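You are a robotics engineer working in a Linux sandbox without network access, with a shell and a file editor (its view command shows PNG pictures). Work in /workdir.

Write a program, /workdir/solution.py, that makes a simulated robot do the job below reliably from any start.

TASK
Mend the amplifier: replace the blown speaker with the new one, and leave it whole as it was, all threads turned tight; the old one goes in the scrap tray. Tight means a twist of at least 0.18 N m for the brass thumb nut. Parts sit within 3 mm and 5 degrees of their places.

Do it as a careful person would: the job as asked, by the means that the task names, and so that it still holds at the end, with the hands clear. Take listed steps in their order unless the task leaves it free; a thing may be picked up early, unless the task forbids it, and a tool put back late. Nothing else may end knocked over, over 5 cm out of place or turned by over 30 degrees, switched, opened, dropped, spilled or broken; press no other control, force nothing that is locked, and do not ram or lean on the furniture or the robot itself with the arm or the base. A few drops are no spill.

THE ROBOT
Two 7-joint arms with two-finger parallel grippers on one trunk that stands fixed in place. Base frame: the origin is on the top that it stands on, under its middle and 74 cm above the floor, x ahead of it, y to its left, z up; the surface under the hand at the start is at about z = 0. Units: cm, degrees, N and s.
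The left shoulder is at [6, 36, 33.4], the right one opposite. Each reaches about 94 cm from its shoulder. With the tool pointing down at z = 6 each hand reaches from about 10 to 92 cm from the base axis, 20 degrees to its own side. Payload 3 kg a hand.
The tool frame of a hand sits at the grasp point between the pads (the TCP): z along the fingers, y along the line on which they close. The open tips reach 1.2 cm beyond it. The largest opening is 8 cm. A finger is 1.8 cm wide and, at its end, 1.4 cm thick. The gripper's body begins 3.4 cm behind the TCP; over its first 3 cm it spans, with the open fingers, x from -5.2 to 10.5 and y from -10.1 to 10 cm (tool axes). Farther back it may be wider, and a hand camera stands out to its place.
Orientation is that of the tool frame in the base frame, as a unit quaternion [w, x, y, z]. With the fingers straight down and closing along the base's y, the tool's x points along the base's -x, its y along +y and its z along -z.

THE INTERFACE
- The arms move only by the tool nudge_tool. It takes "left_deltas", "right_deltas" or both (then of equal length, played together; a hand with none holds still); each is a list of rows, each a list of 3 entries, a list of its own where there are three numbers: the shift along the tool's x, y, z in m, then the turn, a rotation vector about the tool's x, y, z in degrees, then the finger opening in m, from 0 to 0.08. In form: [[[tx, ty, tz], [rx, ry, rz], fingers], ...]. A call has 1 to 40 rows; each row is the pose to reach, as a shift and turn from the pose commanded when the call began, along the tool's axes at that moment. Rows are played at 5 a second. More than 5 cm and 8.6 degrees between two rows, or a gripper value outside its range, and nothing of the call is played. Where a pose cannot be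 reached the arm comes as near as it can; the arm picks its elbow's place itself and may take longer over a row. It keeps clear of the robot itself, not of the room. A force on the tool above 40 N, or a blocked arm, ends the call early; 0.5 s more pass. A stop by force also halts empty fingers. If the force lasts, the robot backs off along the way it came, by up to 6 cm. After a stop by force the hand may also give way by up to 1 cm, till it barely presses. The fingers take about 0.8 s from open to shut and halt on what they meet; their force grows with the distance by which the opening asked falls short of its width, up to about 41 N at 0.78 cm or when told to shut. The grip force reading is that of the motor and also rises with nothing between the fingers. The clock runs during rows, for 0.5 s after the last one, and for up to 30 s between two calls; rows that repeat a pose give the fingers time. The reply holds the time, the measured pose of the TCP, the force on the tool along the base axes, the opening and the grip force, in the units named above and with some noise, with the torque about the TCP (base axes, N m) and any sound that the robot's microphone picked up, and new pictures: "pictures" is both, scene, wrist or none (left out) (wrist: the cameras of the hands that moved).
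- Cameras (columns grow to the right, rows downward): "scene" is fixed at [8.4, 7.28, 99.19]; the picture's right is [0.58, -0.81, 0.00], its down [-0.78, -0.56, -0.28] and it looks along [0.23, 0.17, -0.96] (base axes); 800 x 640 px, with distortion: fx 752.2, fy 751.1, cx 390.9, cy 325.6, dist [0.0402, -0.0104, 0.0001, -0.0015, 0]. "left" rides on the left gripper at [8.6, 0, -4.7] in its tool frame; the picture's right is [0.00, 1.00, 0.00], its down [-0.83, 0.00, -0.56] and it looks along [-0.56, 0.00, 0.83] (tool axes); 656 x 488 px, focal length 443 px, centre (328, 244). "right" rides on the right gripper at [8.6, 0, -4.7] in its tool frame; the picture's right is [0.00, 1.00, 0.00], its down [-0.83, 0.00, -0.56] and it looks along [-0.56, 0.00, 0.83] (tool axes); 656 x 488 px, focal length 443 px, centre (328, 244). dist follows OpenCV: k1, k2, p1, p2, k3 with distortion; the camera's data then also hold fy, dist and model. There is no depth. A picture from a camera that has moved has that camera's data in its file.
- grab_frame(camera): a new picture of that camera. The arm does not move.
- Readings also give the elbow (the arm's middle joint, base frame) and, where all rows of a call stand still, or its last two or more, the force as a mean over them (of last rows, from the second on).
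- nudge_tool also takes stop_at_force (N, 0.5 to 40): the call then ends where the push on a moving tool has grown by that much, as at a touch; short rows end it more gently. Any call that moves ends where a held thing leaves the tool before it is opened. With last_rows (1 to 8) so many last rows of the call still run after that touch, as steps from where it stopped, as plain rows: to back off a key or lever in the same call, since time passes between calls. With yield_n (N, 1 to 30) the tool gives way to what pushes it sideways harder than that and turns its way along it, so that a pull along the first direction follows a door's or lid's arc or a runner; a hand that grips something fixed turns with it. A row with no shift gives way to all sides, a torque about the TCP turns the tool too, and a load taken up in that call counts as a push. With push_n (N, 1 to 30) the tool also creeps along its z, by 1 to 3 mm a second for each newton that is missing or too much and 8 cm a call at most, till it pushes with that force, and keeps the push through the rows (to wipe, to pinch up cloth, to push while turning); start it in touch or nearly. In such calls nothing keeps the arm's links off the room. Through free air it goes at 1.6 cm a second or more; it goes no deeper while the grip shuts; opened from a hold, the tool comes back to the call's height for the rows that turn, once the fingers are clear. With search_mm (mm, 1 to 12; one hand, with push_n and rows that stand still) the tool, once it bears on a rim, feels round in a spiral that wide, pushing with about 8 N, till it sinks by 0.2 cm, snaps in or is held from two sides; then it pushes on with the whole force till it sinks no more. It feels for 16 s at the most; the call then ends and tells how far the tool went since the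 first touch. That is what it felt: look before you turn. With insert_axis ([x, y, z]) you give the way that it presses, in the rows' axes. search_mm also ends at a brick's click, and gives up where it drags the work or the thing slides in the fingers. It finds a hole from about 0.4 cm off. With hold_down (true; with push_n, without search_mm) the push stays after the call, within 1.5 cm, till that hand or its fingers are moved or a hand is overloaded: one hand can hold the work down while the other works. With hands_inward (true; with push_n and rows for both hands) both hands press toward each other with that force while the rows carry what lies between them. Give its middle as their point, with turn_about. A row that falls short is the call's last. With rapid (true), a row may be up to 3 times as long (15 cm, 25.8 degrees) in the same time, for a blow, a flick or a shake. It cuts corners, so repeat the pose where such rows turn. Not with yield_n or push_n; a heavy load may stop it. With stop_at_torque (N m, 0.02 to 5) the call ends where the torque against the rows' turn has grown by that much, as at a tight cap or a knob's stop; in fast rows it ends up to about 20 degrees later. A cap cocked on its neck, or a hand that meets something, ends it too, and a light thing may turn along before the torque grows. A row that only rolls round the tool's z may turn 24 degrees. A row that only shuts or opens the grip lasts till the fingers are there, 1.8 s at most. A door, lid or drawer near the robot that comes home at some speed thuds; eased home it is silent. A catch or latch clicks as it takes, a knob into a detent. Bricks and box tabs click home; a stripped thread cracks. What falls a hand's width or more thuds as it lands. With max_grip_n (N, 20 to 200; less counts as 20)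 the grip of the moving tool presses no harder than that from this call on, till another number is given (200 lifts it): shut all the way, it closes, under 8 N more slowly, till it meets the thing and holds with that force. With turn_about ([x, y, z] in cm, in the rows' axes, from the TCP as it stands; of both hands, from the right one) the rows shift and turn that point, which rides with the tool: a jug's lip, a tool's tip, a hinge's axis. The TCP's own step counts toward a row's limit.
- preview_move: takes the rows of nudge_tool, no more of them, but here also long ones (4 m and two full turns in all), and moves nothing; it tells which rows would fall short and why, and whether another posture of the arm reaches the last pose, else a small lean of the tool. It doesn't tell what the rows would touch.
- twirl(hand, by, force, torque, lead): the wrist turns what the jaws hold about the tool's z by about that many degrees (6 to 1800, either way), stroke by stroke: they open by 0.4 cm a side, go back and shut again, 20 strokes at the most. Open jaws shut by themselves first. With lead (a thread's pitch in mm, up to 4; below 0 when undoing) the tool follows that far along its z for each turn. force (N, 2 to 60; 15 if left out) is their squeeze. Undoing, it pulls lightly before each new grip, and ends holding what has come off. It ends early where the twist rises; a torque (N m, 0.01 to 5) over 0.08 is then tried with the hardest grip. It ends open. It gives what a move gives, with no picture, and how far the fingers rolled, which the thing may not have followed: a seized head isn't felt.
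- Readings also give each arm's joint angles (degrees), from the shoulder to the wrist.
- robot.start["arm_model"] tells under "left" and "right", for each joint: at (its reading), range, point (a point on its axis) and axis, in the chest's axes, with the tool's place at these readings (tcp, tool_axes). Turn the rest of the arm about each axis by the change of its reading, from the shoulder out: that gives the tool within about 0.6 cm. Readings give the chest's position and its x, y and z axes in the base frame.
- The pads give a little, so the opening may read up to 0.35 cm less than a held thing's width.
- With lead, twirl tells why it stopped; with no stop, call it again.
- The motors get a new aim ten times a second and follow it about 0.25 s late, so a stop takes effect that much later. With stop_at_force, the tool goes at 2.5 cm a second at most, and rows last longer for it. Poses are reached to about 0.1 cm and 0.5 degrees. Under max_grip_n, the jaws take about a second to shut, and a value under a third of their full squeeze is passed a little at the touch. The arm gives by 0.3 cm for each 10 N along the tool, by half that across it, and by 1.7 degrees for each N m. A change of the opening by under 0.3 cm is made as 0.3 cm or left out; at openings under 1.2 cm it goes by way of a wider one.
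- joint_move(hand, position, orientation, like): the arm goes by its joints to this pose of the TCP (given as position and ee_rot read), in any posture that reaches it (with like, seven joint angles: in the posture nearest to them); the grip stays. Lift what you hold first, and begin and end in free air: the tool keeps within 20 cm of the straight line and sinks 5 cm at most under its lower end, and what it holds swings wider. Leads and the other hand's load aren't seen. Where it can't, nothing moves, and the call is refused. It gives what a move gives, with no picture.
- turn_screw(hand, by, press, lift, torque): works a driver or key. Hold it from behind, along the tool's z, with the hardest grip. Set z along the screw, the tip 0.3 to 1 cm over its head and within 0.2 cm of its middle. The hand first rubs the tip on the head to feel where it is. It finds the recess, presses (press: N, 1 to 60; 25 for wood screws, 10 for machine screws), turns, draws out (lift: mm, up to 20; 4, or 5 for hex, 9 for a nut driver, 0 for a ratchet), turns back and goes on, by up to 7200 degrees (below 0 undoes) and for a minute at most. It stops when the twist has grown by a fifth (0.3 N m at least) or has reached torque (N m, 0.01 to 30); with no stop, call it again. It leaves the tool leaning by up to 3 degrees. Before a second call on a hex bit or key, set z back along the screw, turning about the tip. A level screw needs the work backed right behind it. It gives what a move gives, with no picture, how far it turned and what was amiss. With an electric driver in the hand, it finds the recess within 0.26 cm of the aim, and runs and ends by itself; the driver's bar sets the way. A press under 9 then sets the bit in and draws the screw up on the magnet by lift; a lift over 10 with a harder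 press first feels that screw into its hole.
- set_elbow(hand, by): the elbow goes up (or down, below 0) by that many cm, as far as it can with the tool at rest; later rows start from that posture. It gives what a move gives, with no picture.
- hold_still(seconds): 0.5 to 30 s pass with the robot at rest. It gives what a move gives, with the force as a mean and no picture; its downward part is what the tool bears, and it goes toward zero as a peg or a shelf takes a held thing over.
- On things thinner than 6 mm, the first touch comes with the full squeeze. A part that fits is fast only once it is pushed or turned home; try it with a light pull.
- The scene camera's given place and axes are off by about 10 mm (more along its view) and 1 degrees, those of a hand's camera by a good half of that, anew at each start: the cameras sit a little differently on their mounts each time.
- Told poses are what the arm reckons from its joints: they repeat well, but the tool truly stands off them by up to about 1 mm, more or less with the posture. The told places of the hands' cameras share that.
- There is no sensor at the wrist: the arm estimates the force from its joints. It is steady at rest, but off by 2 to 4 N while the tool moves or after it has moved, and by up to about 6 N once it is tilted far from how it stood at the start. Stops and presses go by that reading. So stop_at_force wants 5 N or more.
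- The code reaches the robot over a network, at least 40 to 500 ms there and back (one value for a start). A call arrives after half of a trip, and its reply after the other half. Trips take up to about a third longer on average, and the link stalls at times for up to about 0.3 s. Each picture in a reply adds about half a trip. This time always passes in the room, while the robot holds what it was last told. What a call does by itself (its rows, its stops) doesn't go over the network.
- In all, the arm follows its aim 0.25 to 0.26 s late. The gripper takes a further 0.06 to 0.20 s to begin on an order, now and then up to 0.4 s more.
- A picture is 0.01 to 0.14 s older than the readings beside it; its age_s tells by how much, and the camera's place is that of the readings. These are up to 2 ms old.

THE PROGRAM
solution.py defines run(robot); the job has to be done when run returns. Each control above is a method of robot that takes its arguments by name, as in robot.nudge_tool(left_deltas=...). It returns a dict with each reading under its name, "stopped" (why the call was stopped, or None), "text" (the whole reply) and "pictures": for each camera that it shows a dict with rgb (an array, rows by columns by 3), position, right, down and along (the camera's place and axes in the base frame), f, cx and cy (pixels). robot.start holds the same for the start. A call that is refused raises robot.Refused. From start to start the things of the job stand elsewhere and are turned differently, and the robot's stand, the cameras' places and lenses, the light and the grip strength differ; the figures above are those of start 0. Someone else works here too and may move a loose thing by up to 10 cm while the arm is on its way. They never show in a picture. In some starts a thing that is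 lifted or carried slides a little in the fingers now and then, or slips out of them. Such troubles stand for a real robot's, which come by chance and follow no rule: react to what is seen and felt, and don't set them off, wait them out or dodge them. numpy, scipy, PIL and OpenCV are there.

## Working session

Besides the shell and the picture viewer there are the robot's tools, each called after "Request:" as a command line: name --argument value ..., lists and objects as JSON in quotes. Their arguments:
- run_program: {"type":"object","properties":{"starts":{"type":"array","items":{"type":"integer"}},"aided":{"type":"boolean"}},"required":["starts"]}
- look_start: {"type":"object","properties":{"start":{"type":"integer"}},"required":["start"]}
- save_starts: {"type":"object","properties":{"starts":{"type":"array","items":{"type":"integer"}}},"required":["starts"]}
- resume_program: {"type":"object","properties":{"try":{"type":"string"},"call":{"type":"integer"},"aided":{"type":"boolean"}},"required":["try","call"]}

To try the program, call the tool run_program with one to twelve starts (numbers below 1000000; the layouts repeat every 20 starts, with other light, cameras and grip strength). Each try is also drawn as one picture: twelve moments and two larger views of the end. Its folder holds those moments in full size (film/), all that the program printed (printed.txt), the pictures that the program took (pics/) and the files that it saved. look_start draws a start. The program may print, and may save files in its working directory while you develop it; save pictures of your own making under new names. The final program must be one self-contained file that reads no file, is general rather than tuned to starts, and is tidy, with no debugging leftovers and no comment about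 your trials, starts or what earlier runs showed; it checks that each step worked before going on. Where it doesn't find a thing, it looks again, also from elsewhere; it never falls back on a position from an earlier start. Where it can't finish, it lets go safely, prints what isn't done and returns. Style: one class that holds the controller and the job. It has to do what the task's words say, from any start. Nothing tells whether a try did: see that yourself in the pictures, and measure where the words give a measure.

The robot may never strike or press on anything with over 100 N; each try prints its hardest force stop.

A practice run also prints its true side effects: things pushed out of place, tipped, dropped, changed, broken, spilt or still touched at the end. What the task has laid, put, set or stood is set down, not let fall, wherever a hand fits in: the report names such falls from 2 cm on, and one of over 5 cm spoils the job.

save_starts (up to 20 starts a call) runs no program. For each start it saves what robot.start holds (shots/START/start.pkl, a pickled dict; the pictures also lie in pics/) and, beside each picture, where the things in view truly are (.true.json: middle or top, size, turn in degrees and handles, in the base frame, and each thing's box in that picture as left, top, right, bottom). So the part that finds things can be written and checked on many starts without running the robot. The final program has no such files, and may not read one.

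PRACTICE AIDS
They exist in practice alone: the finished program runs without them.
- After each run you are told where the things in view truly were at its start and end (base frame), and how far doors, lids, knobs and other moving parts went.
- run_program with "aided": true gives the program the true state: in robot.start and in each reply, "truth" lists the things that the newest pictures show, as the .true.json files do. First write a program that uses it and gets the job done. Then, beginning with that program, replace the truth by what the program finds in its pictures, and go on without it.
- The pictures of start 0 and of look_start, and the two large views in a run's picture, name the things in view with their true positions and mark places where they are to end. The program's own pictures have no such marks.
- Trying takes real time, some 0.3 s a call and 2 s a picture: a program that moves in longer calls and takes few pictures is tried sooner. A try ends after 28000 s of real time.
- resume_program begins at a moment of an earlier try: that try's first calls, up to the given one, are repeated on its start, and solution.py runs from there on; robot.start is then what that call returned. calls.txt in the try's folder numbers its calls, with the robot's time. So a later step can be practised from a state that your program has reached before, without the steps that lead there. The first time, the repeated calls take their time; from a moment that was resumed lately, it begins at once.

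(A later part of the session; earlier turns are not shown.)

```bash
cd /workdir && sed -n 1,380p main.py
```

```text
"""Replaces the blown speaker of the amplifier with the new one.

Things are found by fitting their outlines to the edges in the hand cameras' pictures.
Lengths are in cm and angles in degrees; a pose is a 4 x 4 matrix in the base frame.
"""
from types import SimpleNamespace

import cv2
import numpy as np
from scipy.optimize import least_squares
from scipy.spatial.transform import Rotation

# How the colour changes across an edge, from a thing's inside to its outside.
BRIGHTER, DARKER, ANY = (1 / 3, 1 / 3, 1 / 3), (-1 / 3, -1 / 3, -1 / 3), (0, 0, 0)
BLUER, REDDER, GREENER, LESS_BLUE = (-1, 0, 1), (1, 0, -1), (-1, 1, 0), (0, 0, -1)

# The amplifier, measured from the middle of the speaker's seat at the level of the work board.
FLOOR, BAR_LEVEL, NUT_LEVEL, THREAD_START, STUD_TOP = 1.2, 6.2, 7.1, 7.7, 8.1
STUD_Y, PITCH = 6.8, 0.1
BOARD, TRAY_FLOOR, HIGHEST = 0.9, 0.4, 8.3

# The hand, in the tool frame.
CAMERA_AT, CAMERA_LEAN = np.array([8.6, 0, -4.7]), 34.2
TIP, PALM, FLANGE = 1.2, 3.4, 20.7
HAND_CORNERS = [(x, y, -PALM) for x in (-5.2, 10.5) for y in (-10.1, 10.1)] + [
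    (x, y, -FLANGE) for x in (-5, 5) for y in (-5, 5)]
STROKE, ROLL_RANGE, WRIST_MIDDLE, REST_HEIGHT = 270, 145, -45, 38
# Nearer to its shoulder than this, an upright hand folds the elbow to its limit.
CRAMPED = 32.5
UP = np.array([0.0, 0.0, 1.0])

# How freely a fit may change x, y, z and the turns about them.
LOOSE = np.array([1.0, 1.0, 0.3, 1.0, 1.0, 5.0])
STEADY = np.array([0.25, 0.25, 0.05, 0.2, 0.2, 0.6])
IN_HAND = np.array([0.3, 0.3, 0.2, 2.0, 2.0, 3.0])
UNCALIBRATED = np.array([1.0, 1.0, 1.0, 1.5, 1.5, 3.0])

HOVER, ATTEMPTS, TIGHT = 6.0, 5, 0.22
# Offsets along the tool's x and y to try when a hole does not slip over its stud.
OFFSETS = [(0, 0)] + [(side * radius * np.cos(angle), side * radius * np.sin(angle))
                      for radius, count in ((0.12, 3), (0.25, 5))
                      for angle in np.linspace(0, np.pi, count, endpoint=False) for side in (1, -1)]


class AmplifierRepair:
    """Controls the two arms and does the job."""

    def __init__(self, robot):
        self.robot = robot
        self.reading = robot.start
        self.hand = self.worker = 'right'
        self.opening = {hand: min(8.0, robot.start[hand + '_finger_gap']) for hand in ('left', 'right')}
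        self.mount = {}
        self.levels = {}
        self.held = None
        self.grip = None
        self.board = None
        self.front = np.inf
        self.to_do = []
        self.make_things()

    # ------------------------------------------------------------------ geometry

    @staticmethod
    def frame(x=0.0, y=0.0, z=0.0, rx=0.0, ry=0.0, rz=0.0):
        pose = np.eye(4)
        pose[:3, :3] = Rotation.from_rotvec([rx, ry, rz], degrees=True).as_matrix()
        pose[:3, 3] = x, y, z
        return pose

    @staticmethod
    def apply(pose, points):
        return np.asarray(points) @ pose[:3, :3].T + pose[:3, 3]

    @staticmethod
    def heading(pose):
        return np.degrees(np.arctan2(-pose[0, 1], pose[1, 1]))

    @staticmethod
    def tilt(pose):
        return np.degrees(np.arccos(min(1.0, abs(pose[2, 2]))))

    @staticmethod
    def wrap(angle, period=360):
        return (angle + period / 2) % period - period / 2

    def upright(self, pose):
        return self.frame(*pose[:3, 3], rz=self.heading(pose))

    def downward(self, position, yaw, lean=0.0):
        """The tool's pose with the fingers down, leaning toward the side away from the camera."""
        return self.frame(*position, rz=yaw) @ self.frame(ry=180 + lean)

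    # ------------------------------------------------------------------ outlines
    # A row of an outline: x, y, top, foot, outward normal (2), slope, edge radius, colour change (3).
    # Where a side faces the camera, its edge is seen at the foot, otherwise at the top.

    @staticmethod
    def circle(radius, top, foot, change, count, y=0.0, rounded=0.0):
        angles = np.linspace(0, 2 * np.pi, count, endpoint=False)
        return np.array([[radius * c, y + radius * s, top, foot, c, s, 0, rounded, *change]
                         for c, s in zip(np.cos(angles), np.sin(angles))])

    @staticmethod
    def line(start, end, change, count, depth=0.0, rounded=0.0):
        """A straight edge whose outside lies to the right."""
        dx, dy, dz = np.subtract(end, start) / np.hypot(end[0] - start[0], end[1] - start[1])
        return np.array([[x, y, z, z - depth, dy, -dx, dz, rounded, *change]
                         for x, y, z in np.linspace(start, end, count)])

    def box(self, near, far, half, top, foot, change, corner, spacing, rounded=0.0):
        sides = [((far, corner - half), (far, half - corner)), ((far - corner, half), (near + corner, half)),
                 ((near, half - corner), (near, corner - half)), ((near + corner, -half), (far - corner, -half))]
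        return np.vstack([self.line((*a, top), (*b, top), change, max(5, int(np.hypot(*np.subtract(a, b)) / spacing)),
                                    top - foot, rounded) for a, b in sides])

    @staticmethod
    def moved(outline, angle=0.0, lift=0.0):
        turn = Rotation.from_euler('z', angle, degrees=True).as_matrix()[:2, :2]
        return np.c_[outline[:, :2] @ turn.T, outline[:, 2:4] + lift, outline[:, 4:6] @ turn.T, outline[:, 6:]]

    def make_things(self):
        """Describes each thing: its outline, a coarser one to search with, and how it is gripped."""
        def thing(name, outline, sketch, step, period, magnet=False, **grasp):
            return SimpleNamespace(name=name, outline=outline, sketch=sketch, step=step, period=period,
                                   magnet=magnet, pose=None, **grasp)

        bar = self.box(-1.11, 1.11, 8.17, 0.9, 0, REDDER, 0.5, 0.5, 0.07)
        holes = [self.circle(-0.315, 0.9, 0.9, LESS_BLUE, 16, y) for y in (-STUD_Y, STUD_Y)]
        self.bar = thing('clamp bar', np.vstack([bar, *holes]), bar[::2], 0.5, 180,
                         rise=1.4, width=2.13, open=3.6, squeeze=1.0)

        nut = self.circle(1.285, 1.2, 0, BLUER, 48, rounded=0.08)
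        self.nuts = [thing('thumb nut', np.vstack([nut, self.circle(-0.31, 1.2, 1.2, DARKER, 16)]), nut[::2], 0.25, 0,
                           rise=1.5, width=2.4, open=3.6, squeeze=1.5, stud=y, on_stud=True) for y in (-STUD_Y, STUD_Y)]

        rim = self.box(-5.9, 9.9, 10.4, 6.6, 6.6, BRIGHTER, 0.5, 0.5)
        walls = self.box(-7.085, 11.085, 11.585, 6.6, 0, GREENER, 1.2, 0.9, 0.5)
        self.cabinet = thing('cabinet', np.vstack([rim, walls]), np.vstack([rim[::5], walls[::3]]), 0.8, 360)

        tray = self.box(-8, 8, 8, 2.2, 0, GREENER, 1.5, 0.8, 0.3)
        self.tray = thing('scrap tray', tray, tray[::2], 0.8, 90)

        cap = self.circle(2.475, 5, 5, DARKER, 36)
        window = np.vstack([self.circle(4.56, 0.45, 0.45, BRIGHTER, 72)[4:9],
                            self.line((4.3, 0.81, 0.98), (3.0, 0.81, 2.23), DARKER, 5),
                            self.moved(self.line((3.0, -0.81, 2.23), (4.3, -0.81, 0.98), DARKER, 5), 60)])
        windows = np.vstack([self.moved(window, 60 * k) for k in range(6)])
        speaker = np.vstack([cap, windows, self.circle(5.15, 0.45, 0, ANY, 36)[2:-1]])
        self.old, self.new = (thing(name, speaker, np.vstack([cap[::2], windows[::2]]), 0.4, 60, magnet=True,
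                                    rise=4.45, width=5.4, open=7.4, squeeze=0.0)
                              for name in ('blown speaker', 'new speaker'))
        block = self.box(3.8, 5.4, 1.31, 1.2, 1.2, DARKER, 0.15, 0.2)
        self.terminal = block[(block[:, 0] < 4.6) & (abs(block[:, 1]) > 0.85)]

    def is_nut(self, thing):
        return any(thing is nut for nut in self.nuts)

    # ------------------------------------------------------------------ vision

    def view_of(self, picture, tool, gap):
        axes = np.array([picture['right'], picture['down'], picture['along']], float).T
        told = np.eye(4)
        told[:3, :3], told[:3, 3] = Rotation.from_matrix(axes).as_matrix(), self.apply(tool, CAMERA_AT)
        image = cv2.GaussianBlur(picture['rgb'].astype(np.float32), (0, 0), 0.7)
        return SimpleNamespace(image=image, log=np.log(cv2.GaussianBlur(image, (0, 0), 1.0) + 15), told=told,
                               camera=told @ self.frame(*self.mount.get(self.hand, np.zeros(6))),
                               f=picture['f'], centre=np.array([picture['cx'], picture['cy']]),
                               tool=tool, gap=gap)

    @staticmethod
    def project(view, points, camera=None):
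        camera = view.camera if camera is None else camera
        local = (points - camera[:3, 3]) @ camera[:3, :3]
        return local[..., :2] / np.maximum(local[..., 2:], 0.5) * view.f + view.centre

    @staticmethod
    def sample(image, pixels):
        """The nearest pixels' values, and which of them lie in the picture."""
        index = np.floor(pixels).astype(int)
        kept = np.clip(index, 2, np.array(image.shape[1::-1]) - 3)
        return image[kept[..., 1], kept[..., 0]], (kept == index).all(-1)

    def unhidden(self, view, thing):
        """The part of the picture where neither the fingers nor another held thing is in the way."""
        solids = [self.apply(view.tool, [(x, side * (view.gap / 2 + y), z) for x in (-1, 1)
                                         for y, z in ((0, TIP), (1.5, TIP), (0, -PALM), (3.2, -PALM))])
                  for side in (-1, 1)]
        if self.held is not None and self.held is not thing:
            rows = self.held.outline
            solids.append(self.apply(view.tool @ self.grip, np.vstack([rows[:, [0, 1, 2]], rows[:, [0, 1, 3]]])))
        mask = np.ones(view.image.shape[:2], np.uint8)
        for solid in solids:
            cv2.fillConvexPoly(mask, cv2.convexHull(self.project(view, solid).astype(np.int32)), 0)
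        return cv2.erode(mask, np.ones((11, 11), np.uint8))

    def edge_points(self, view, thing, outline, pose):
        """The outline's points as this view sees them, in the thing's frame, and which a magnet doesn't hide."""
        eye = self.apply(np.linalg.inv(pose), view.camera[:3, 3])
        normals, radius = outline[:, 4:6], outline[:, 7]
        slant = np.arctan2(((eye[:2] - outline[:, :2]) * normals).sum(1), eye[2] - outline[:, 2])
        heights = np.where(slant > 0, outline[:, 3] + radius, outline[:, 2] - radius) - radius * np.sin(slant)
        points = np.c_[outline[:, :2] - normals * (radius * (1 - np.cos(slant)))[:, None], heights]
        clear = np.ones(len(points), bool)
        for level in (3.0, 3.9, 4.8) if thing.magnet else ():
            passing = points + (eye - points) * ((level - heights) / (eye[2] - heights))[:, None]
            clear &= (heights > level) | (np.hypot(passing[:, 0], passing[:, 1]) > 2.85)
        return points, clear

    def scores(self, view, mask, outline, pose, shifts, probe):
        """How well the colour changes across the outline agree with the picture, for each shift."""
        normals = outline[:, 4:6] @ pose[:3, :2].T
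        tops = self.apply(pose, outline[:, :3]) + shifts[:, None]
        facing = ((view.camera[:3, 3] - tops) * normals).sum(-1) > 0
        points = tops + (facing * (outline[:, 3] - outline[:, 2]))[..., None] * pose[:3, 2]
        outer, inner = (self.project(view, points + side * probe * normals) for side in (1, -1))
        change = ((self.sample(view.log, outer)[0] - self.sample(view.log, inner)[0]) * outline[:, 8:]).sum(-1)
        free, inside = self.sample(mask, (outer + inner) / 2)
        seen = inside & (free > 0)
        return (np.tanh(change / 0.3) * seen).sum(1) / np.maximum(seen.sum(1), 0.7 * len(outline))

    def search(self, view, thing, pose, span, turn, step, count=1):
        """The best poses on a level grid round the given one, within span cm and turn degrees."""
        mask = self.unhidden(view, thing)
        grid = step * np.arange(-int(span / step), int(span / step) + 1)
        shifts = np.array([(x, y, 0) for x in grid for y in grid])
        if span > 3:
            shifts = shifts[self.sample(mask, self.project(view, pose[:3, 3] + shifts))[1]]
        if not len(shifts):
            return []
        outline = thing.sketch if step >= thing.step else thing.outline
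        turn = min(turn, thing.period / 2)
        notch = np.degrees(1.3 * step / np.hypot(*outline[:, :2].T).max())
        angles = np.linspace(-turn, turn, 2 * int(np.ceil(turn / notch)) + 1)
        table = np.array([self.scores(view, mask, outline, pose @ self.frame(rz=angle), shifts, 0.7 * step)
                          for angle in angles])
        found = []
        for _ in range(count):
            i, j = np.unravel_index(table.argmax(), table.shape)
            found.append(self.frame(*shifts[j]) @ pose @ self.frame(rz=angles[i]))
            table[:, np.linalg.norm(shifts - shifts[j], axis=1) < 2] = -1
        return found

    def edges(self, view, mask, thing, outline, pose, reach):
        """Looks for each outline point's edge up to reach pixels to either side of it."""
        local, clear = self.edge_points(view, thing, outline, pose)
        pixels = self.project(view, self.apply(pose, local))
        along = np.c_[-outline[:, 5], outline[:, 4], outline[:, 6]]
        tangents = self.project(view, self.apply(pose, local + 0.01 * along)) - pixels
        tangents /= np.linalg.norm(tangents, axis=1, keepdims=True) + 1e-9
        normals = np.c_[-tangents[:, 1], tangents[:, 0]]
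        steps = np.arange(-reach - 1.5, reach + 1.6, 0.5)
        profile = 0
        for side in (-1.5, 0, 1.5):
            at = (pixels + side * tangents - 0.5)[:, None] + steps[:, None] * normals[:, None]
            profile = profile + cv2.remap(view.image, at.astype(np.float32), None, cv2.INTER_LINEAR,
                                          borderMode=cv2.BORDER_REPLICATE) / 3
        slope = profile[:, 2:] - profile[:, :-2]
        strength = np.where(outline[:, 8:].any(1, keepdims=True), (slope * outline[:, None, 8:]).sum(-1),
                            np.linalg.norm(slope, axis=-1) / 1.7)
        peak = strength[:, 1:-1].argmax(1) + 1
        before, top, after = (strength[np.arange(len(peak)), peak + k] for k in (-1, 0, 1))
        shift = steps[peak + 1] + 0.25 * (before - after) / np.minimum(before - 2 * top + after, -1e-6)
        free, inside = self.sample(mask, pixels)
        seen = clear & inside & (free > 0)
        hit = seen & (top > 2.5) & (top >= before) & (top >= after)
        return SimpleNamespace(view=view, points=local[hit], pixels=(pixels + shift[:, None] * normals)[hit],
                               normals=normals[hit], seen=seen.sum())

    def misses(self, edges, pose, camera=None):
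        pixels = self.project(edges.view, self.apply(pose, edges.points), camera)
        return ((pixels - edges.pixels) * edges.normals).sum(1)

    @staticmethod
    def soften(misses, scale):
        """Residuals in which stray edges count little."""
        return np.sign(misses) * np.sqrt(np.log1p((misses / scale) ** 2))

    def fit(self, view, thing, pose, slack, sigma):
        """Refines a pose that is within slack cm; sigma tells how freely each of its six values may change."""
        outline, mask = thing.outline, self.unhidden(view, thing)
        distance = np.median(np.linalg.norm(self.apply(pose, outline[:, :3]) - view.camera[:3, 3], axis=1))
        pixel = distance / view.f
        change = np.zeros(6)
        for reach in np.round(np.geomspace(max(3.0, slack / pixel), 2.0, 4)):
            edges = self.edges(view, mask, thing, outline, pose @ self.frame(*change), reach)
            scale = max(0.8, reach / 4)
            change = least_squares(
                lambda c: np.r_[0.5 * self.soften(self.misses(edges, pose @ self.frame(*c)), scale), c / sigma],
                change, x_scale=sigma, max_nfev=12).x
        pose = pose @ self.frame(*change)
        close = (abs(self.misses(edges, pose)) < 1.0 + 0.015 / pixel).sum()
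        return SimpleNamespace(pose=pose, edges=edges, share=close / max(edges.seen, 0.3 * len(outline)))

    def label_is_red(self, view, pose):
        label = self.apply(pose, self.circle(1.8, 5, 5, ANY, 24)[:, :3])
        colours = self.sample(view.log, self.project(view, label))[0]
        return np.median(colours[:, 0] - colours[:, 1]) > 0.6

    def with_terminal(self, view, speaker, pose):
        """The speaker's pose turned to the spoke that bears the terminal block, or None if that doesn't show."""
        mask = self.unhidden(view, speaker)
        poses = [pose @ self.frame(rz=60 * k) for k in range(6)]
        marks = np.array([self.scores(view, mask, self.terminal, each, np.zeros((1, 3)), 0.2)[0] for each in poses])
        best, second = np.sort(marks)[:-3:-1]
        return poses[marks.argmax()] if best > 0.5 and best - second > 0.25 else None

    def spot(self, view, thing, guess, span, turn, sigma=LOOSE):
        """Looks for a thing in one picture. Notes its pose and returns the fit, or None."""
        for pose in self.search(view, thing, guess, span, turn, thing.step, 3 if span > 3 else 1):
            pose = self.search(view, thing, pose, thing.step, 2, thing.step / 3)[0]
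            fit = self.fit(view, thing, pose, thing.step / 2, sigma)
            if fit.share < 0.5:
                continue
            if self.is_nut(thing) and any(other is not thing and other.pose is not None
                                          and np.linalg.norm((other.pose - fit.pose)[:3, 3]) < 1.5
                                          for other in self.nuts):
                continue
            if thing.magnet and self.label_is_red(view, fit.pose) != (thing is self.old):
                continue
            thing.pose = fit.pose
            if thing is self.new and turn > 30:
                turned = self.with_terminal(view, thing, fit.pose)
                if turned is None:
                    return None
                thing.pose = turned
            return fit
        return None

    def spot_cabinet(self, view):
        """Follows the small shifts of the cabinet; False if it isn't where it was."""
        standing = self.frame(*self.cabinet.pose[:2, 3], self.level, rz=self.heading(self.cabinet.pose))
        fit = self.fit(view, self.cabinet, standing, 0.3, STEADY)
        if fit.share > 0.45:
            self.cabinet.pose = fit.pose
        return fit.share > 0.45

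    def measure_grip(self, view):
        """Notes how the held part lies in the fingers."""
        part, expected = self.held, view.tool @ self.grip
        fits = [self.fit(view, part, expected, 0.15, IN_HAND)]
        for drop in (0.0, 0.4, -0.4):
            pose = self.search(view, part, self.frame(z=-drop) @ expected, 0.9, 6, 0.12)[0]
            fits.append(self.fit(view, part, pose, 0.2, IN_HAND))
        best = max(fits, key=lambda fit: fit.share)
        if best.share < 0.4:
            raise LookupError(f'the {part.name} does not lie in the fingers as it should')
        pose = self.upright(best.pose) if self.tilt(best.pose) < 2 else best.pose
        sight = (pose - view.camera)[:3, 3] / np.linalg.norm((pose - view.camera)[:3, 3])
        farther = (pose - expected)[:3, 3] @ sight
        if self.is_nut(part) and abs(farther) < 0.35:  # so small a thing tells its distance poorly
            pose = self.frame(*(-farther * sight)) @ pose
        self.grip = np.linalg.inv(view.tool) @ pose

    def board_in_scene(self):
        """The middle of what the scene camera shows of the green board, or None."""
        picture = self.robot.start['pictures']['scene']
        view = self.view_of(picture, np.eye(4), 0)
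        view.camera[:3, 3] = picture['position']
        points = np.array([(x, y, BOARD) for x in range(10, 80) for y in range(-60, 61)])
        colours, inside = self.sample(view.log, self.project(view, points))
        green = inside & (colours[:, 1] - colours[:, 0] > 0.2) & (colours[:, 1] > colours[:, 2] - 0.05)
        return np.median(points[green], axis=0) if green.sum() > 100 else None

    def map_board(self, view):
        """Notes, on a 1 cm grid round the cabinet, where the board is bare but for the new speaker."""
        def hue(points):
            colours, inside = self.sample(view.log, self.project(view, self.apply(self.cabinet.pose, points)))
            return colours[..., 1:] - colours[..., :1], inside

        green = np.median(hue(self.box(-9, 13, 13.5, 0, 0, ANY, 0, 1.0)[:, :3])[0], axis=0)
        grid = np.array([[(x, y, 0) for y in range(-40, 41)] for x in range(-40, 41)])
        hues, inside = hue(grid)
        bare = inside & (np.linalg.norm(hues - green, axis=-1) < 0.3)
        bare = cv2.morphologyEx(bare.astype(np.uint8), cv2.MORPH_OPEN, np.ones((3, 3), np.uint8))
        whole = cv2.fillConvexPoly(bare.copy(), cv2.convexHull(cv2.findNonZero(bare)), 1)
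        bare |= whole & (np.linalg.norm(self.apply(self.cabinet.pose, grid) - self.new.pose[:3, 3], axis=-1) < 9)
        self.board = SimpleNamespace(bare=bare, pose=self.upright(self.cabinet.pose) @ self.frame(-40.5, -40.5))
        self.front = np.percentile(self.apply(self.cabinet.pose, grid[bare > 0])[:, 0], 99)
```

```bash
cd /workdir && sed -n 380,720p main.py
```

```text
    # ------------------------------------------------------------------ controller

    @property
    def level(self):
        """The height of the work board, as the working arm reckons it."""
        return self.levels.get(self.hand, BOARD)

    def read(self, name):
        return self.reading[f'{self.hand}_{name}']

    def tool(self):
        w, x, y, z = self.read('ee_rot')
        return self.frame(*self.read('position'), *Rotation.from_quat([x, y, z, w]).as_rotvec(degrees=True))

    def shoulder(self, hand=None):
        return np.add(self.robot.start['arm_model'][hand or self.hand]['point'][0], self.robot.start['chest position'])

    def side(self):
        return 1 if self.hand == 'left' else -1

    def middle_yaw(self, position):
        """The tool's heading there when the wrist is in the middle of its range."""
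        dx, dy, _ = position - self.shoulder()
        return np.degrees(np.arctan2(dy, dx)) + self.side() * WRIST_MIDDLE

    def roll_of(self, pose):
        """How far the wrist is from the middle of its range at this pose of the tool."""
        return self.wrap(self.heading(pose) - self.middle_yaw(pose[:3, 3]))

    def rolled(self):
        """How far the wrist is from the middle of its range now."""
        return self.side() * (self.read('joint angles')[6] - WRIST_MIDDLE)

    def range_to(self, pose, hand=None):
        return np.linalg.norm((pose[:3, 3] - self.shoulder(hand))[:2])

    def other_hand(self):
        return 'left' if self.hand == 'right' else 'right'

    def play(self, rows, **options):
        """Plays rows of (shift, turn, opening); True if they ran to their end."""
        deltas = [[[float(v) / 100 for v in shift], [float(v) for v in turn], opening / 100]
                  for shift, turn, opening in rows]
        self.reading = self.robot.nudge_tool(**{f'{self.hand}_deltas': deltas}, **options)
        self.opening[self.hand] = rows[-1][2]
        if self.held is not None and self.read('finger_gap') < self.held.width - 0.6:
            part, self.held = self.held, None
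            part.pose = self.upright(self.tool() @ self.grip)
            part.pose[2, 3] = self.level
            raise LookupError(f'the {part.name} slipped out of the fingers')
        return not self.reading['stopped']

    def jaws(self, opening, **options):
        self.play([((0, 0, 0), (0, 0, 0), opening)], **options)

    def snapshot(self):
        self.jaws(self.opening[self.hand], pictures='wrist')
        return self.view_of(self.reading['pictures'][self.hand], self.tool(), self.read('finger_gap'))

    def move(self, goal, step=3.0, **options):
        """Moves the tool straight to a pose, rolling the way that the wrist allows; True unless stopped."""
        start = self.tool()
        turn = self.middle_yaw(goal[:3, 3]) - self.middle_yaw(start[:3, 3]) - self.rolled()
        turn += self.wrap(self.heading(goal) - self.heading(start) - turn)
        lean = Rotation.from_matrix((self.frame(rz=turn) @ start)[:3, :3].T @ goal[:3, :3]).as_rotvec(degrees=True)
        shift = (goal - start)[:3, 3]
        count = int(max(np.linalg.norm(shift) / step, (abs(turn) + np.linalg.norm(lean)) / 8)) + 1
        path = []
        for part in np.linspace(0, 1, count + 1):
            path.append(self.frame(rz=part * turn) @ start @ self.frame(0, 0, 0, *(part * lean)))
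            path[-1][:3, 3] = start[:3, 3] + part * shift
        for first in range(0, count, 40):
            steps = [np.linalg.inv(path[first]) @ pose for pose in path[first + 1:first + 41]]
            rows = [(each[:3, 3], Rotation.from_matrix(each[:3, :3]).as_rotvec(degrees=True), self.opening[self.hand])
                    for each in steps]
            if not self.play(rows, **options):
                return False
        return True

    def raised(self, pose, height):
        return self.frame(z=height) @ pose

    def travel(self, goal):
        """Goes up, across above everything on the board, and down to a pose in free air."""
        clear = self.level + HIGHEST + 1.3 + (self.held.rise if self.held is not None else TIP)
        here = self.tool()
        stops = [self.raised(here, clear - here[2, 3])] if here[2, 3] < clear - 0.5 else []
        stops += [self.raised(goal, clear - goal[2, 3])] if goal[2, 3] < clear - 0.5 else []
        for pose in stops + [goal]:
            if not self.move(pose):
                self.jaws(self.opening[self.hand])
                raise LookupError('the arm was stopped on its way')
        sink = self.read('elbow')[2] - self.shoulder()[2] - 21
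        if self.range_to(goal) < CRAMPED and self.tilt(goal) < 10 and goal[2, 3] < clear + 5 and sink > 2:
            self.reading = self.robot.set_elbow(hand=self.hand, by=-float(sink))
            self.move(goal)

    def feel(self, goal, force):
        """Moves slowly up or down to a pose while the way is free; returns how far short the tool ends."""
        for _ in range(4):
            before = self.tool()[2, 3]
            if self.move(goal, 0.4, stop_at_force=force) or abs(before - self.tool()[2, 3]) < 0.08:
                break
        return np.linalg.norm((self.tool() - goal)[:3, 3])

    def roll(self, angle, opening, sink=0.0, pace=22, **options):
        """Sets the jaws and then rolls the tool, clockwise as seen from above, sinking by so much."""
        count = int(abs(angle) / pace) + 1
        rows = [((0, 0, sink * k / count), (0, 0, angle * k / count), opening) for k in range(count + 1)]
        return self.play(rows, **options)

    def rise(self):
        self.move(self.raised(self.tool(), max(0, REST_HEIGHT - self.tool()[2, 3])))

    def straighten(self):
        """Brings an elbow that has wandered to one side back up, high above the work."""
        angles = self.read('joint angles')
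        if abs(angles[2]) < 45:
            return
        self.rise()
        like = [-self.side() * self.middle_yaw(self.tool()[:3, 3]) + WRIST_MIDDLE, 10, 0, angles[3], 0, 70, angles[6]]
        try:
            self.reading = self.robot.joint_move(hand=self.hand, position=self.read('position'),
                                                 orientation=self.read('ee_rot'), like=[float(a) for a in like])
        except self.robot.Refused:
            pass

    def rest(self):
        """Takes the hand up and out to its own side."""
        self.rise()
        position = (self.shoulder()[0] + 34, self.cabinet.pose[1, 3] + 42 * self.side(), REST_HEIGHT)
        self.move(self.downward(position, 0))

    def use(self, hand):
        """Makes this hand the working one."""
        if hand != self.hand:
            self.rest()
            self.hand = hand
            self.straighten()
        if hand not in self.mount:
            self.calibrate()

    # ------------------------------------------------------------------ planning

    def hands_for(self, pose):
        """The hand that works best at a place, and the other one."""
        return sorted(('left', 'right'), key=lambda hand: max(3 * (self.range_to(pose, hand) - 68),
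                                                              45 - self.range_to(pose, hand)))

    def obstacles(self, without=None):
        things = [self.cabinet, self.tray, self.bar, self.old, self.new, *self.nuts]
        points = [self.apply(thing.pose, thing.outline[::2, :3]) for thing in things
                  if thing is not without and thing.pose is not None]
        points.append(self.apply(self.cabinet.pose, [(0, y, STUD_TOP) for y in (-STUD_Y, STUD_Y)]))
        return np.vstack(points)

    def strain(self, tool, obstacles=None, opening=0.0):
        """How unfit a pose of the tool is: 0 if it is in easy reach and the hand has room."""
        reach = np.linalg.norm(self.apply(tool, (0, 0, -FLANGE)) - self.shoulder())
        cost = max(0, 35 - reach) / 3 + max(0, reach - 78) + max(0, abs(self.roll_of(tool)) - ROLL_RANGE)
        cost += max(0, CRAMPED - self.range_to(tool, self.other_hand())) / 3
        corners = self.apply(tool, HAND_CORNERS)
        cost += max(0, np.minimum(corners[:, 0] - self.front - 1, 30 - corners[:, 2]).max())
        if obstacles is not None:
            x, y, z = self.apply(np.linalg.inv(tool), obstacles).T
            palm = np.maximum(abs(x - 2.65) - 7.85, abs(y) - 10.1)[z < 0.35 - PALM]
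            fingers = np.maximum(abs(x) - 0.9, abs(abs(y) - opening / 2 - 0.8) - 0.8)[z < TIP]
            cost += 10 * (max(0, 0.8 - palm.min(initial=9)) + max(0, 0.5 - fingers.min(initial=9)))
        return cost

    def grasp(self, part, pose, yaw, lean=0.0):
        return self.downward(self.apply(pose, part.rise * UP), yaw, lean)

    def best_grasp(self, part, goal, lean):
        """The way to grip a part that suits both where it lies and where it is to go."""
        obstacles = self.obstacles(part)

        def cost(turn):
            here, there = (self.grasp(part, pose, self.heading(pose) + turn, lean) for pose in (part.pose, goal))
            ends = (here, there) if part.period else (here,)
            return sum(self.strain(end, obstacles, part.open) + (self.roll_of(end) / 200) ** 2 for end in ends)

        turn = min((90, 270) if part is self.bar else range(0, 360, 10), key=cost)
        return self.grasp(part, part.pose, self.heading(part.pose) + turn, lean)

    def free_place(self, part, extra):
        """A bare place on the board, near the part's own, where the hand has room to set it down."""
        rim = np.c_[part.sketch[:, :2] + 0.4 * part.sketch[:, 4:6], np.zeros(len(part.sketch))]
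        obstacles = np.vstack([self.obstacles(part), extra])
        best, lowest = None, np.inf
        for x, y in np.argwhere(self.board.bare):
            for yaw in (0, 90) if part is self.bar else (0,):
                local = self.frame(x + 0.5, y + 0.5, rz=yaw)
                pose = self.board.pose @ local
                cost = np.linalg.norm((pose - part.pose)[:2, 3]) / 10
                if cost > lowest or not self.sample(self.board.bare, self.apply(local, rim)[:, 1::-1])[0].all():
                    continue
                if np.linalg.norm(self.apply(pose, rim)[:, None, :2] - obstacles[:, :2], axis=2).min() < 0.8:
                    continue
                for turn in (90, 270) if part is self.bar else range(0, 360, 30):
                    tool = self.grasp(part, pose, self.heading(pose) + turn)
                    total = cost + self.strain(tool, obstacles, part.open) + abs(self.roll_of(tool)) / 300
                    if total < lowest:
                        best, lowest = SimpleNamespace(pose=pose, tool=tool), total
        if best is None:
            raise RuntimeError(f'there is no room on the board for the {part.name}')
        return best

    def viewpoint(self, target, distance, yaw, lean):
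        """The tool's pose from which the hand camera looks at a point."""
        tool = self.downward((0, 0, 0), yaw, lean)
        along = self.apply(tool @ self.frame(ry=-CAMERA_LEAN), UP)
        tool[:3, 3] = target - distance * along - self.apply(tool, CAMERA_AT)
        return tool

    def look(self, target, distance, yaws=range(0, 360, 30), lean=CAMERA_LEAN):
        """Takes a picture of a point, from the easiest of the given headings."""
        roll = self.roll_of(self.tool())
        options = [(self.viewpoint(target, distance, yaw, each), abs(each - lean) / 30)
                   for yaw in yaws for each in (0, 17, CAMERA_LEAN)]
        self.travel(min(options, key=lambda o: self.strain(o[0]) + o[1] + abs(self.roll_of(o[0]) - roll) / 200)[0])
        return self.snapshot()

    # ------------------------------------------------------------------ finding things

    def calibrate(self):
        """Finds how this hand's camera sits on its mount, from pictures of the cabinet from several sides."""
        self.mount[self.hand] = np.zeros(6)
        sightings = []
        for roll, lean, distance in ((-45, 34, 44), (-45, 34, 25), (-125, 0, 25), (-45, 17, 28), (45, 0, 26),
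                                     (130, 0, 34), (130, 17, 25)):
            middle = self.apply(self.cabinet.pose, (2, 0, HIGHEST))
            view = self.look(middle, distance, [self.middle_yaw(middle) - self.side() * roll], lean)
            fit = self.spot(view, self.cabinet, self.upright(self.cabinet.pose), 2.9, 4, UNCALIBRATED)
            if fit is None:
                sightings = []
                self.find(self.cabinet)
                continue
            sightings.append(fit.edges)
            self.solve_mount(sightings)
        if len(sightings) < 4:
            del self.mount[self.hand]
            raise LookupError('the cabinet was seen from too few sides')

    def solve_mount(self, sightings):
        guess = self.upright(self.cabinet.pose)

        def residuals(values):
            mount, pose = self.frame(*values[:6]), guess @ self.frame(*values[6:9], rz=values[9])
            misses = [self.misses(edges, pose, edges.view.told @ mount) for edges in sightings]
            return np.r_[0.25 * self.soften(np.concatenate(misses), 2.5) * 2.5, values[:6] / 0.6,
                         (pose[2, 3] - BOARD) / 0.2]

        values = least_squares(residuals, np.r_[self.mount[self.hand], np.zeros(4)], max_nfev=60).x
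        self.mount[self.hand] = values[:6]
        self.cabinet.pose = guess @ self.frame(*values[6:9], rz=values[9])
        self.levels[self.hand] = self.cabinet.pose[2, 3]

    def find(self, thing):
        """Looks for a thing above its last known place, then from higher up and all round; returns the picture."""
        for distance, dx, dy in ((34, 0, 0), (46, 0, 0), (40, 0, 16), (40, 0, -16), (40, -10, 0), (28, 0, 0)):
            guess = self.upright(self.cabinet.pose if thing.pose is None else thing.pose)
            guess[2, 3] = self.level
            view = self.look(guess[:3, 3] + (dx, dy, 0), distance)
            if self.spot(view, thing, guess, 30, 45 if thing is self.cabinet else 180):
                return view
        raise RuntimeError(f'the {thing.name} was not found')

    def survey(self):
        """Finds the cabinet, the tray and room on the board."""
        guess = self.board_in_scene()
        places = ([] if guess is None else [guess]) + [np.array([35, y, BOARD]) for y in (0, 30, -30)]
        whole = SimpleNamespace(**vars(self.cabinet))
        whole.sketch = np.vstack([whole.sketch, self.moved(self.bar.sketch[::2], lift=BAR_LEVEL)])
        for place in places:
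            self.cabinet.pose = self.frame(*place)
            self.worker, self.hand = self.hands_for(self.cabinet.pose)
            self.rest()
            self.hand = self.worker
            self.rise()
            if self.spot(self.look(place, 48, [0]), whole, self.frame(*place), 20, 180, UNCALIBRATED):
                break
        else:
            raise RuntimeError('the amplifier was not found')
        self.cabinet.pose = whole.pose
        self.use(self.worker)
        view = self.look(self.apply(self.cabinet.pose, (2, 0, 0)), 50, [self.heading(self.cabinet.pose)])
        for thing in (self.tray, self.new):
            if not self.spot(view, thing, self.upright(self.cabinet.pose), 36, 180):
                self.find(thing)
        self.map_board(view)
        self.straighten()
        for part in (self.old, self.bar, *self.nuts):
            part.pose = self.seat(part)

    def seat(self, part):
        """Where a part belongs in the cabinet."""
        if self.is_nut(part):
            return self.cabinet.pose @ self.frame(0, part.stud, NUT_LEVEL)
        return self.cabinet.pose @ self.frame(z=BAR_LEVEL if part is self.bar else FLOOR)

    def misfit(self, part):
        """How far a part is from its seat: sideways, in height, turned and tilted."""
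        error = np.linalg.inv(self.seat(part)) @ part.pose
        turn = self.wrap(self.heading(error), 180 if part is self.bar else 360) if part.period else 0
        return np.array([np.hypot(*error[:2, 3]), abs(error[2, 3]), abs(turn), self.tilt(error)])

    def is_seated(self, part):
        return (self.misfit(part) < (0.25, 0.3, 3.5, 4)).all()

    def in_cabinet(self, part):
        return (abs(self.apply(np.linalg.inv(self.cabinet.pose), part.pose[:3, 3])[:2] - (2, 0)) < (9, 11.5)).all()

    def is_scrapped(self):
        return (abs((np.linalg.inv(self.tray.pose) @ self.old.pose)[:3, 3]) < (2.6, 2.6, 1.2)).all()

    # ------------------------------------------------------------------ handling parts

    def resting(self, part):
        """The part's pose, upright and on the surface that it evidently stands on."""
        pose = self.upright(part.pose)
        levels = np.array([self.level, self.level - BOARD, self.seat(part)[2, 3]])
        if abs(levels - pose[2, 3]).min() < 0.3:
            pose[2, 3] = levels[abs(levels - pose[2, 3]).argmin()]
        return pose

    def approach(self, part, goal, lean):
        """Brings the open hand above a part that is seen to be there; returns the pose to grip it in."""
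        self.opening[self.hand] = part.open
        for _ in range(ATTEMPTS):
            part.pose = expected = self.resting(part)
            tool = self.best_grasp(part, goal, lean)
            self.travel(self.raised(tool, HOVER))
            if self.spot(self.snapshot(), part, expected, 1.5, 10):
                part.pose = self.resting(part)
                if np.linalg.norm((part.pose - expected)[:3, 3]) < 1.0:
                    return part.pose @ np.linalg.inv(expected) @ tool
            self.find(part)
        raise LookupError(f'the {part.name} does not show clearly from close by')
```

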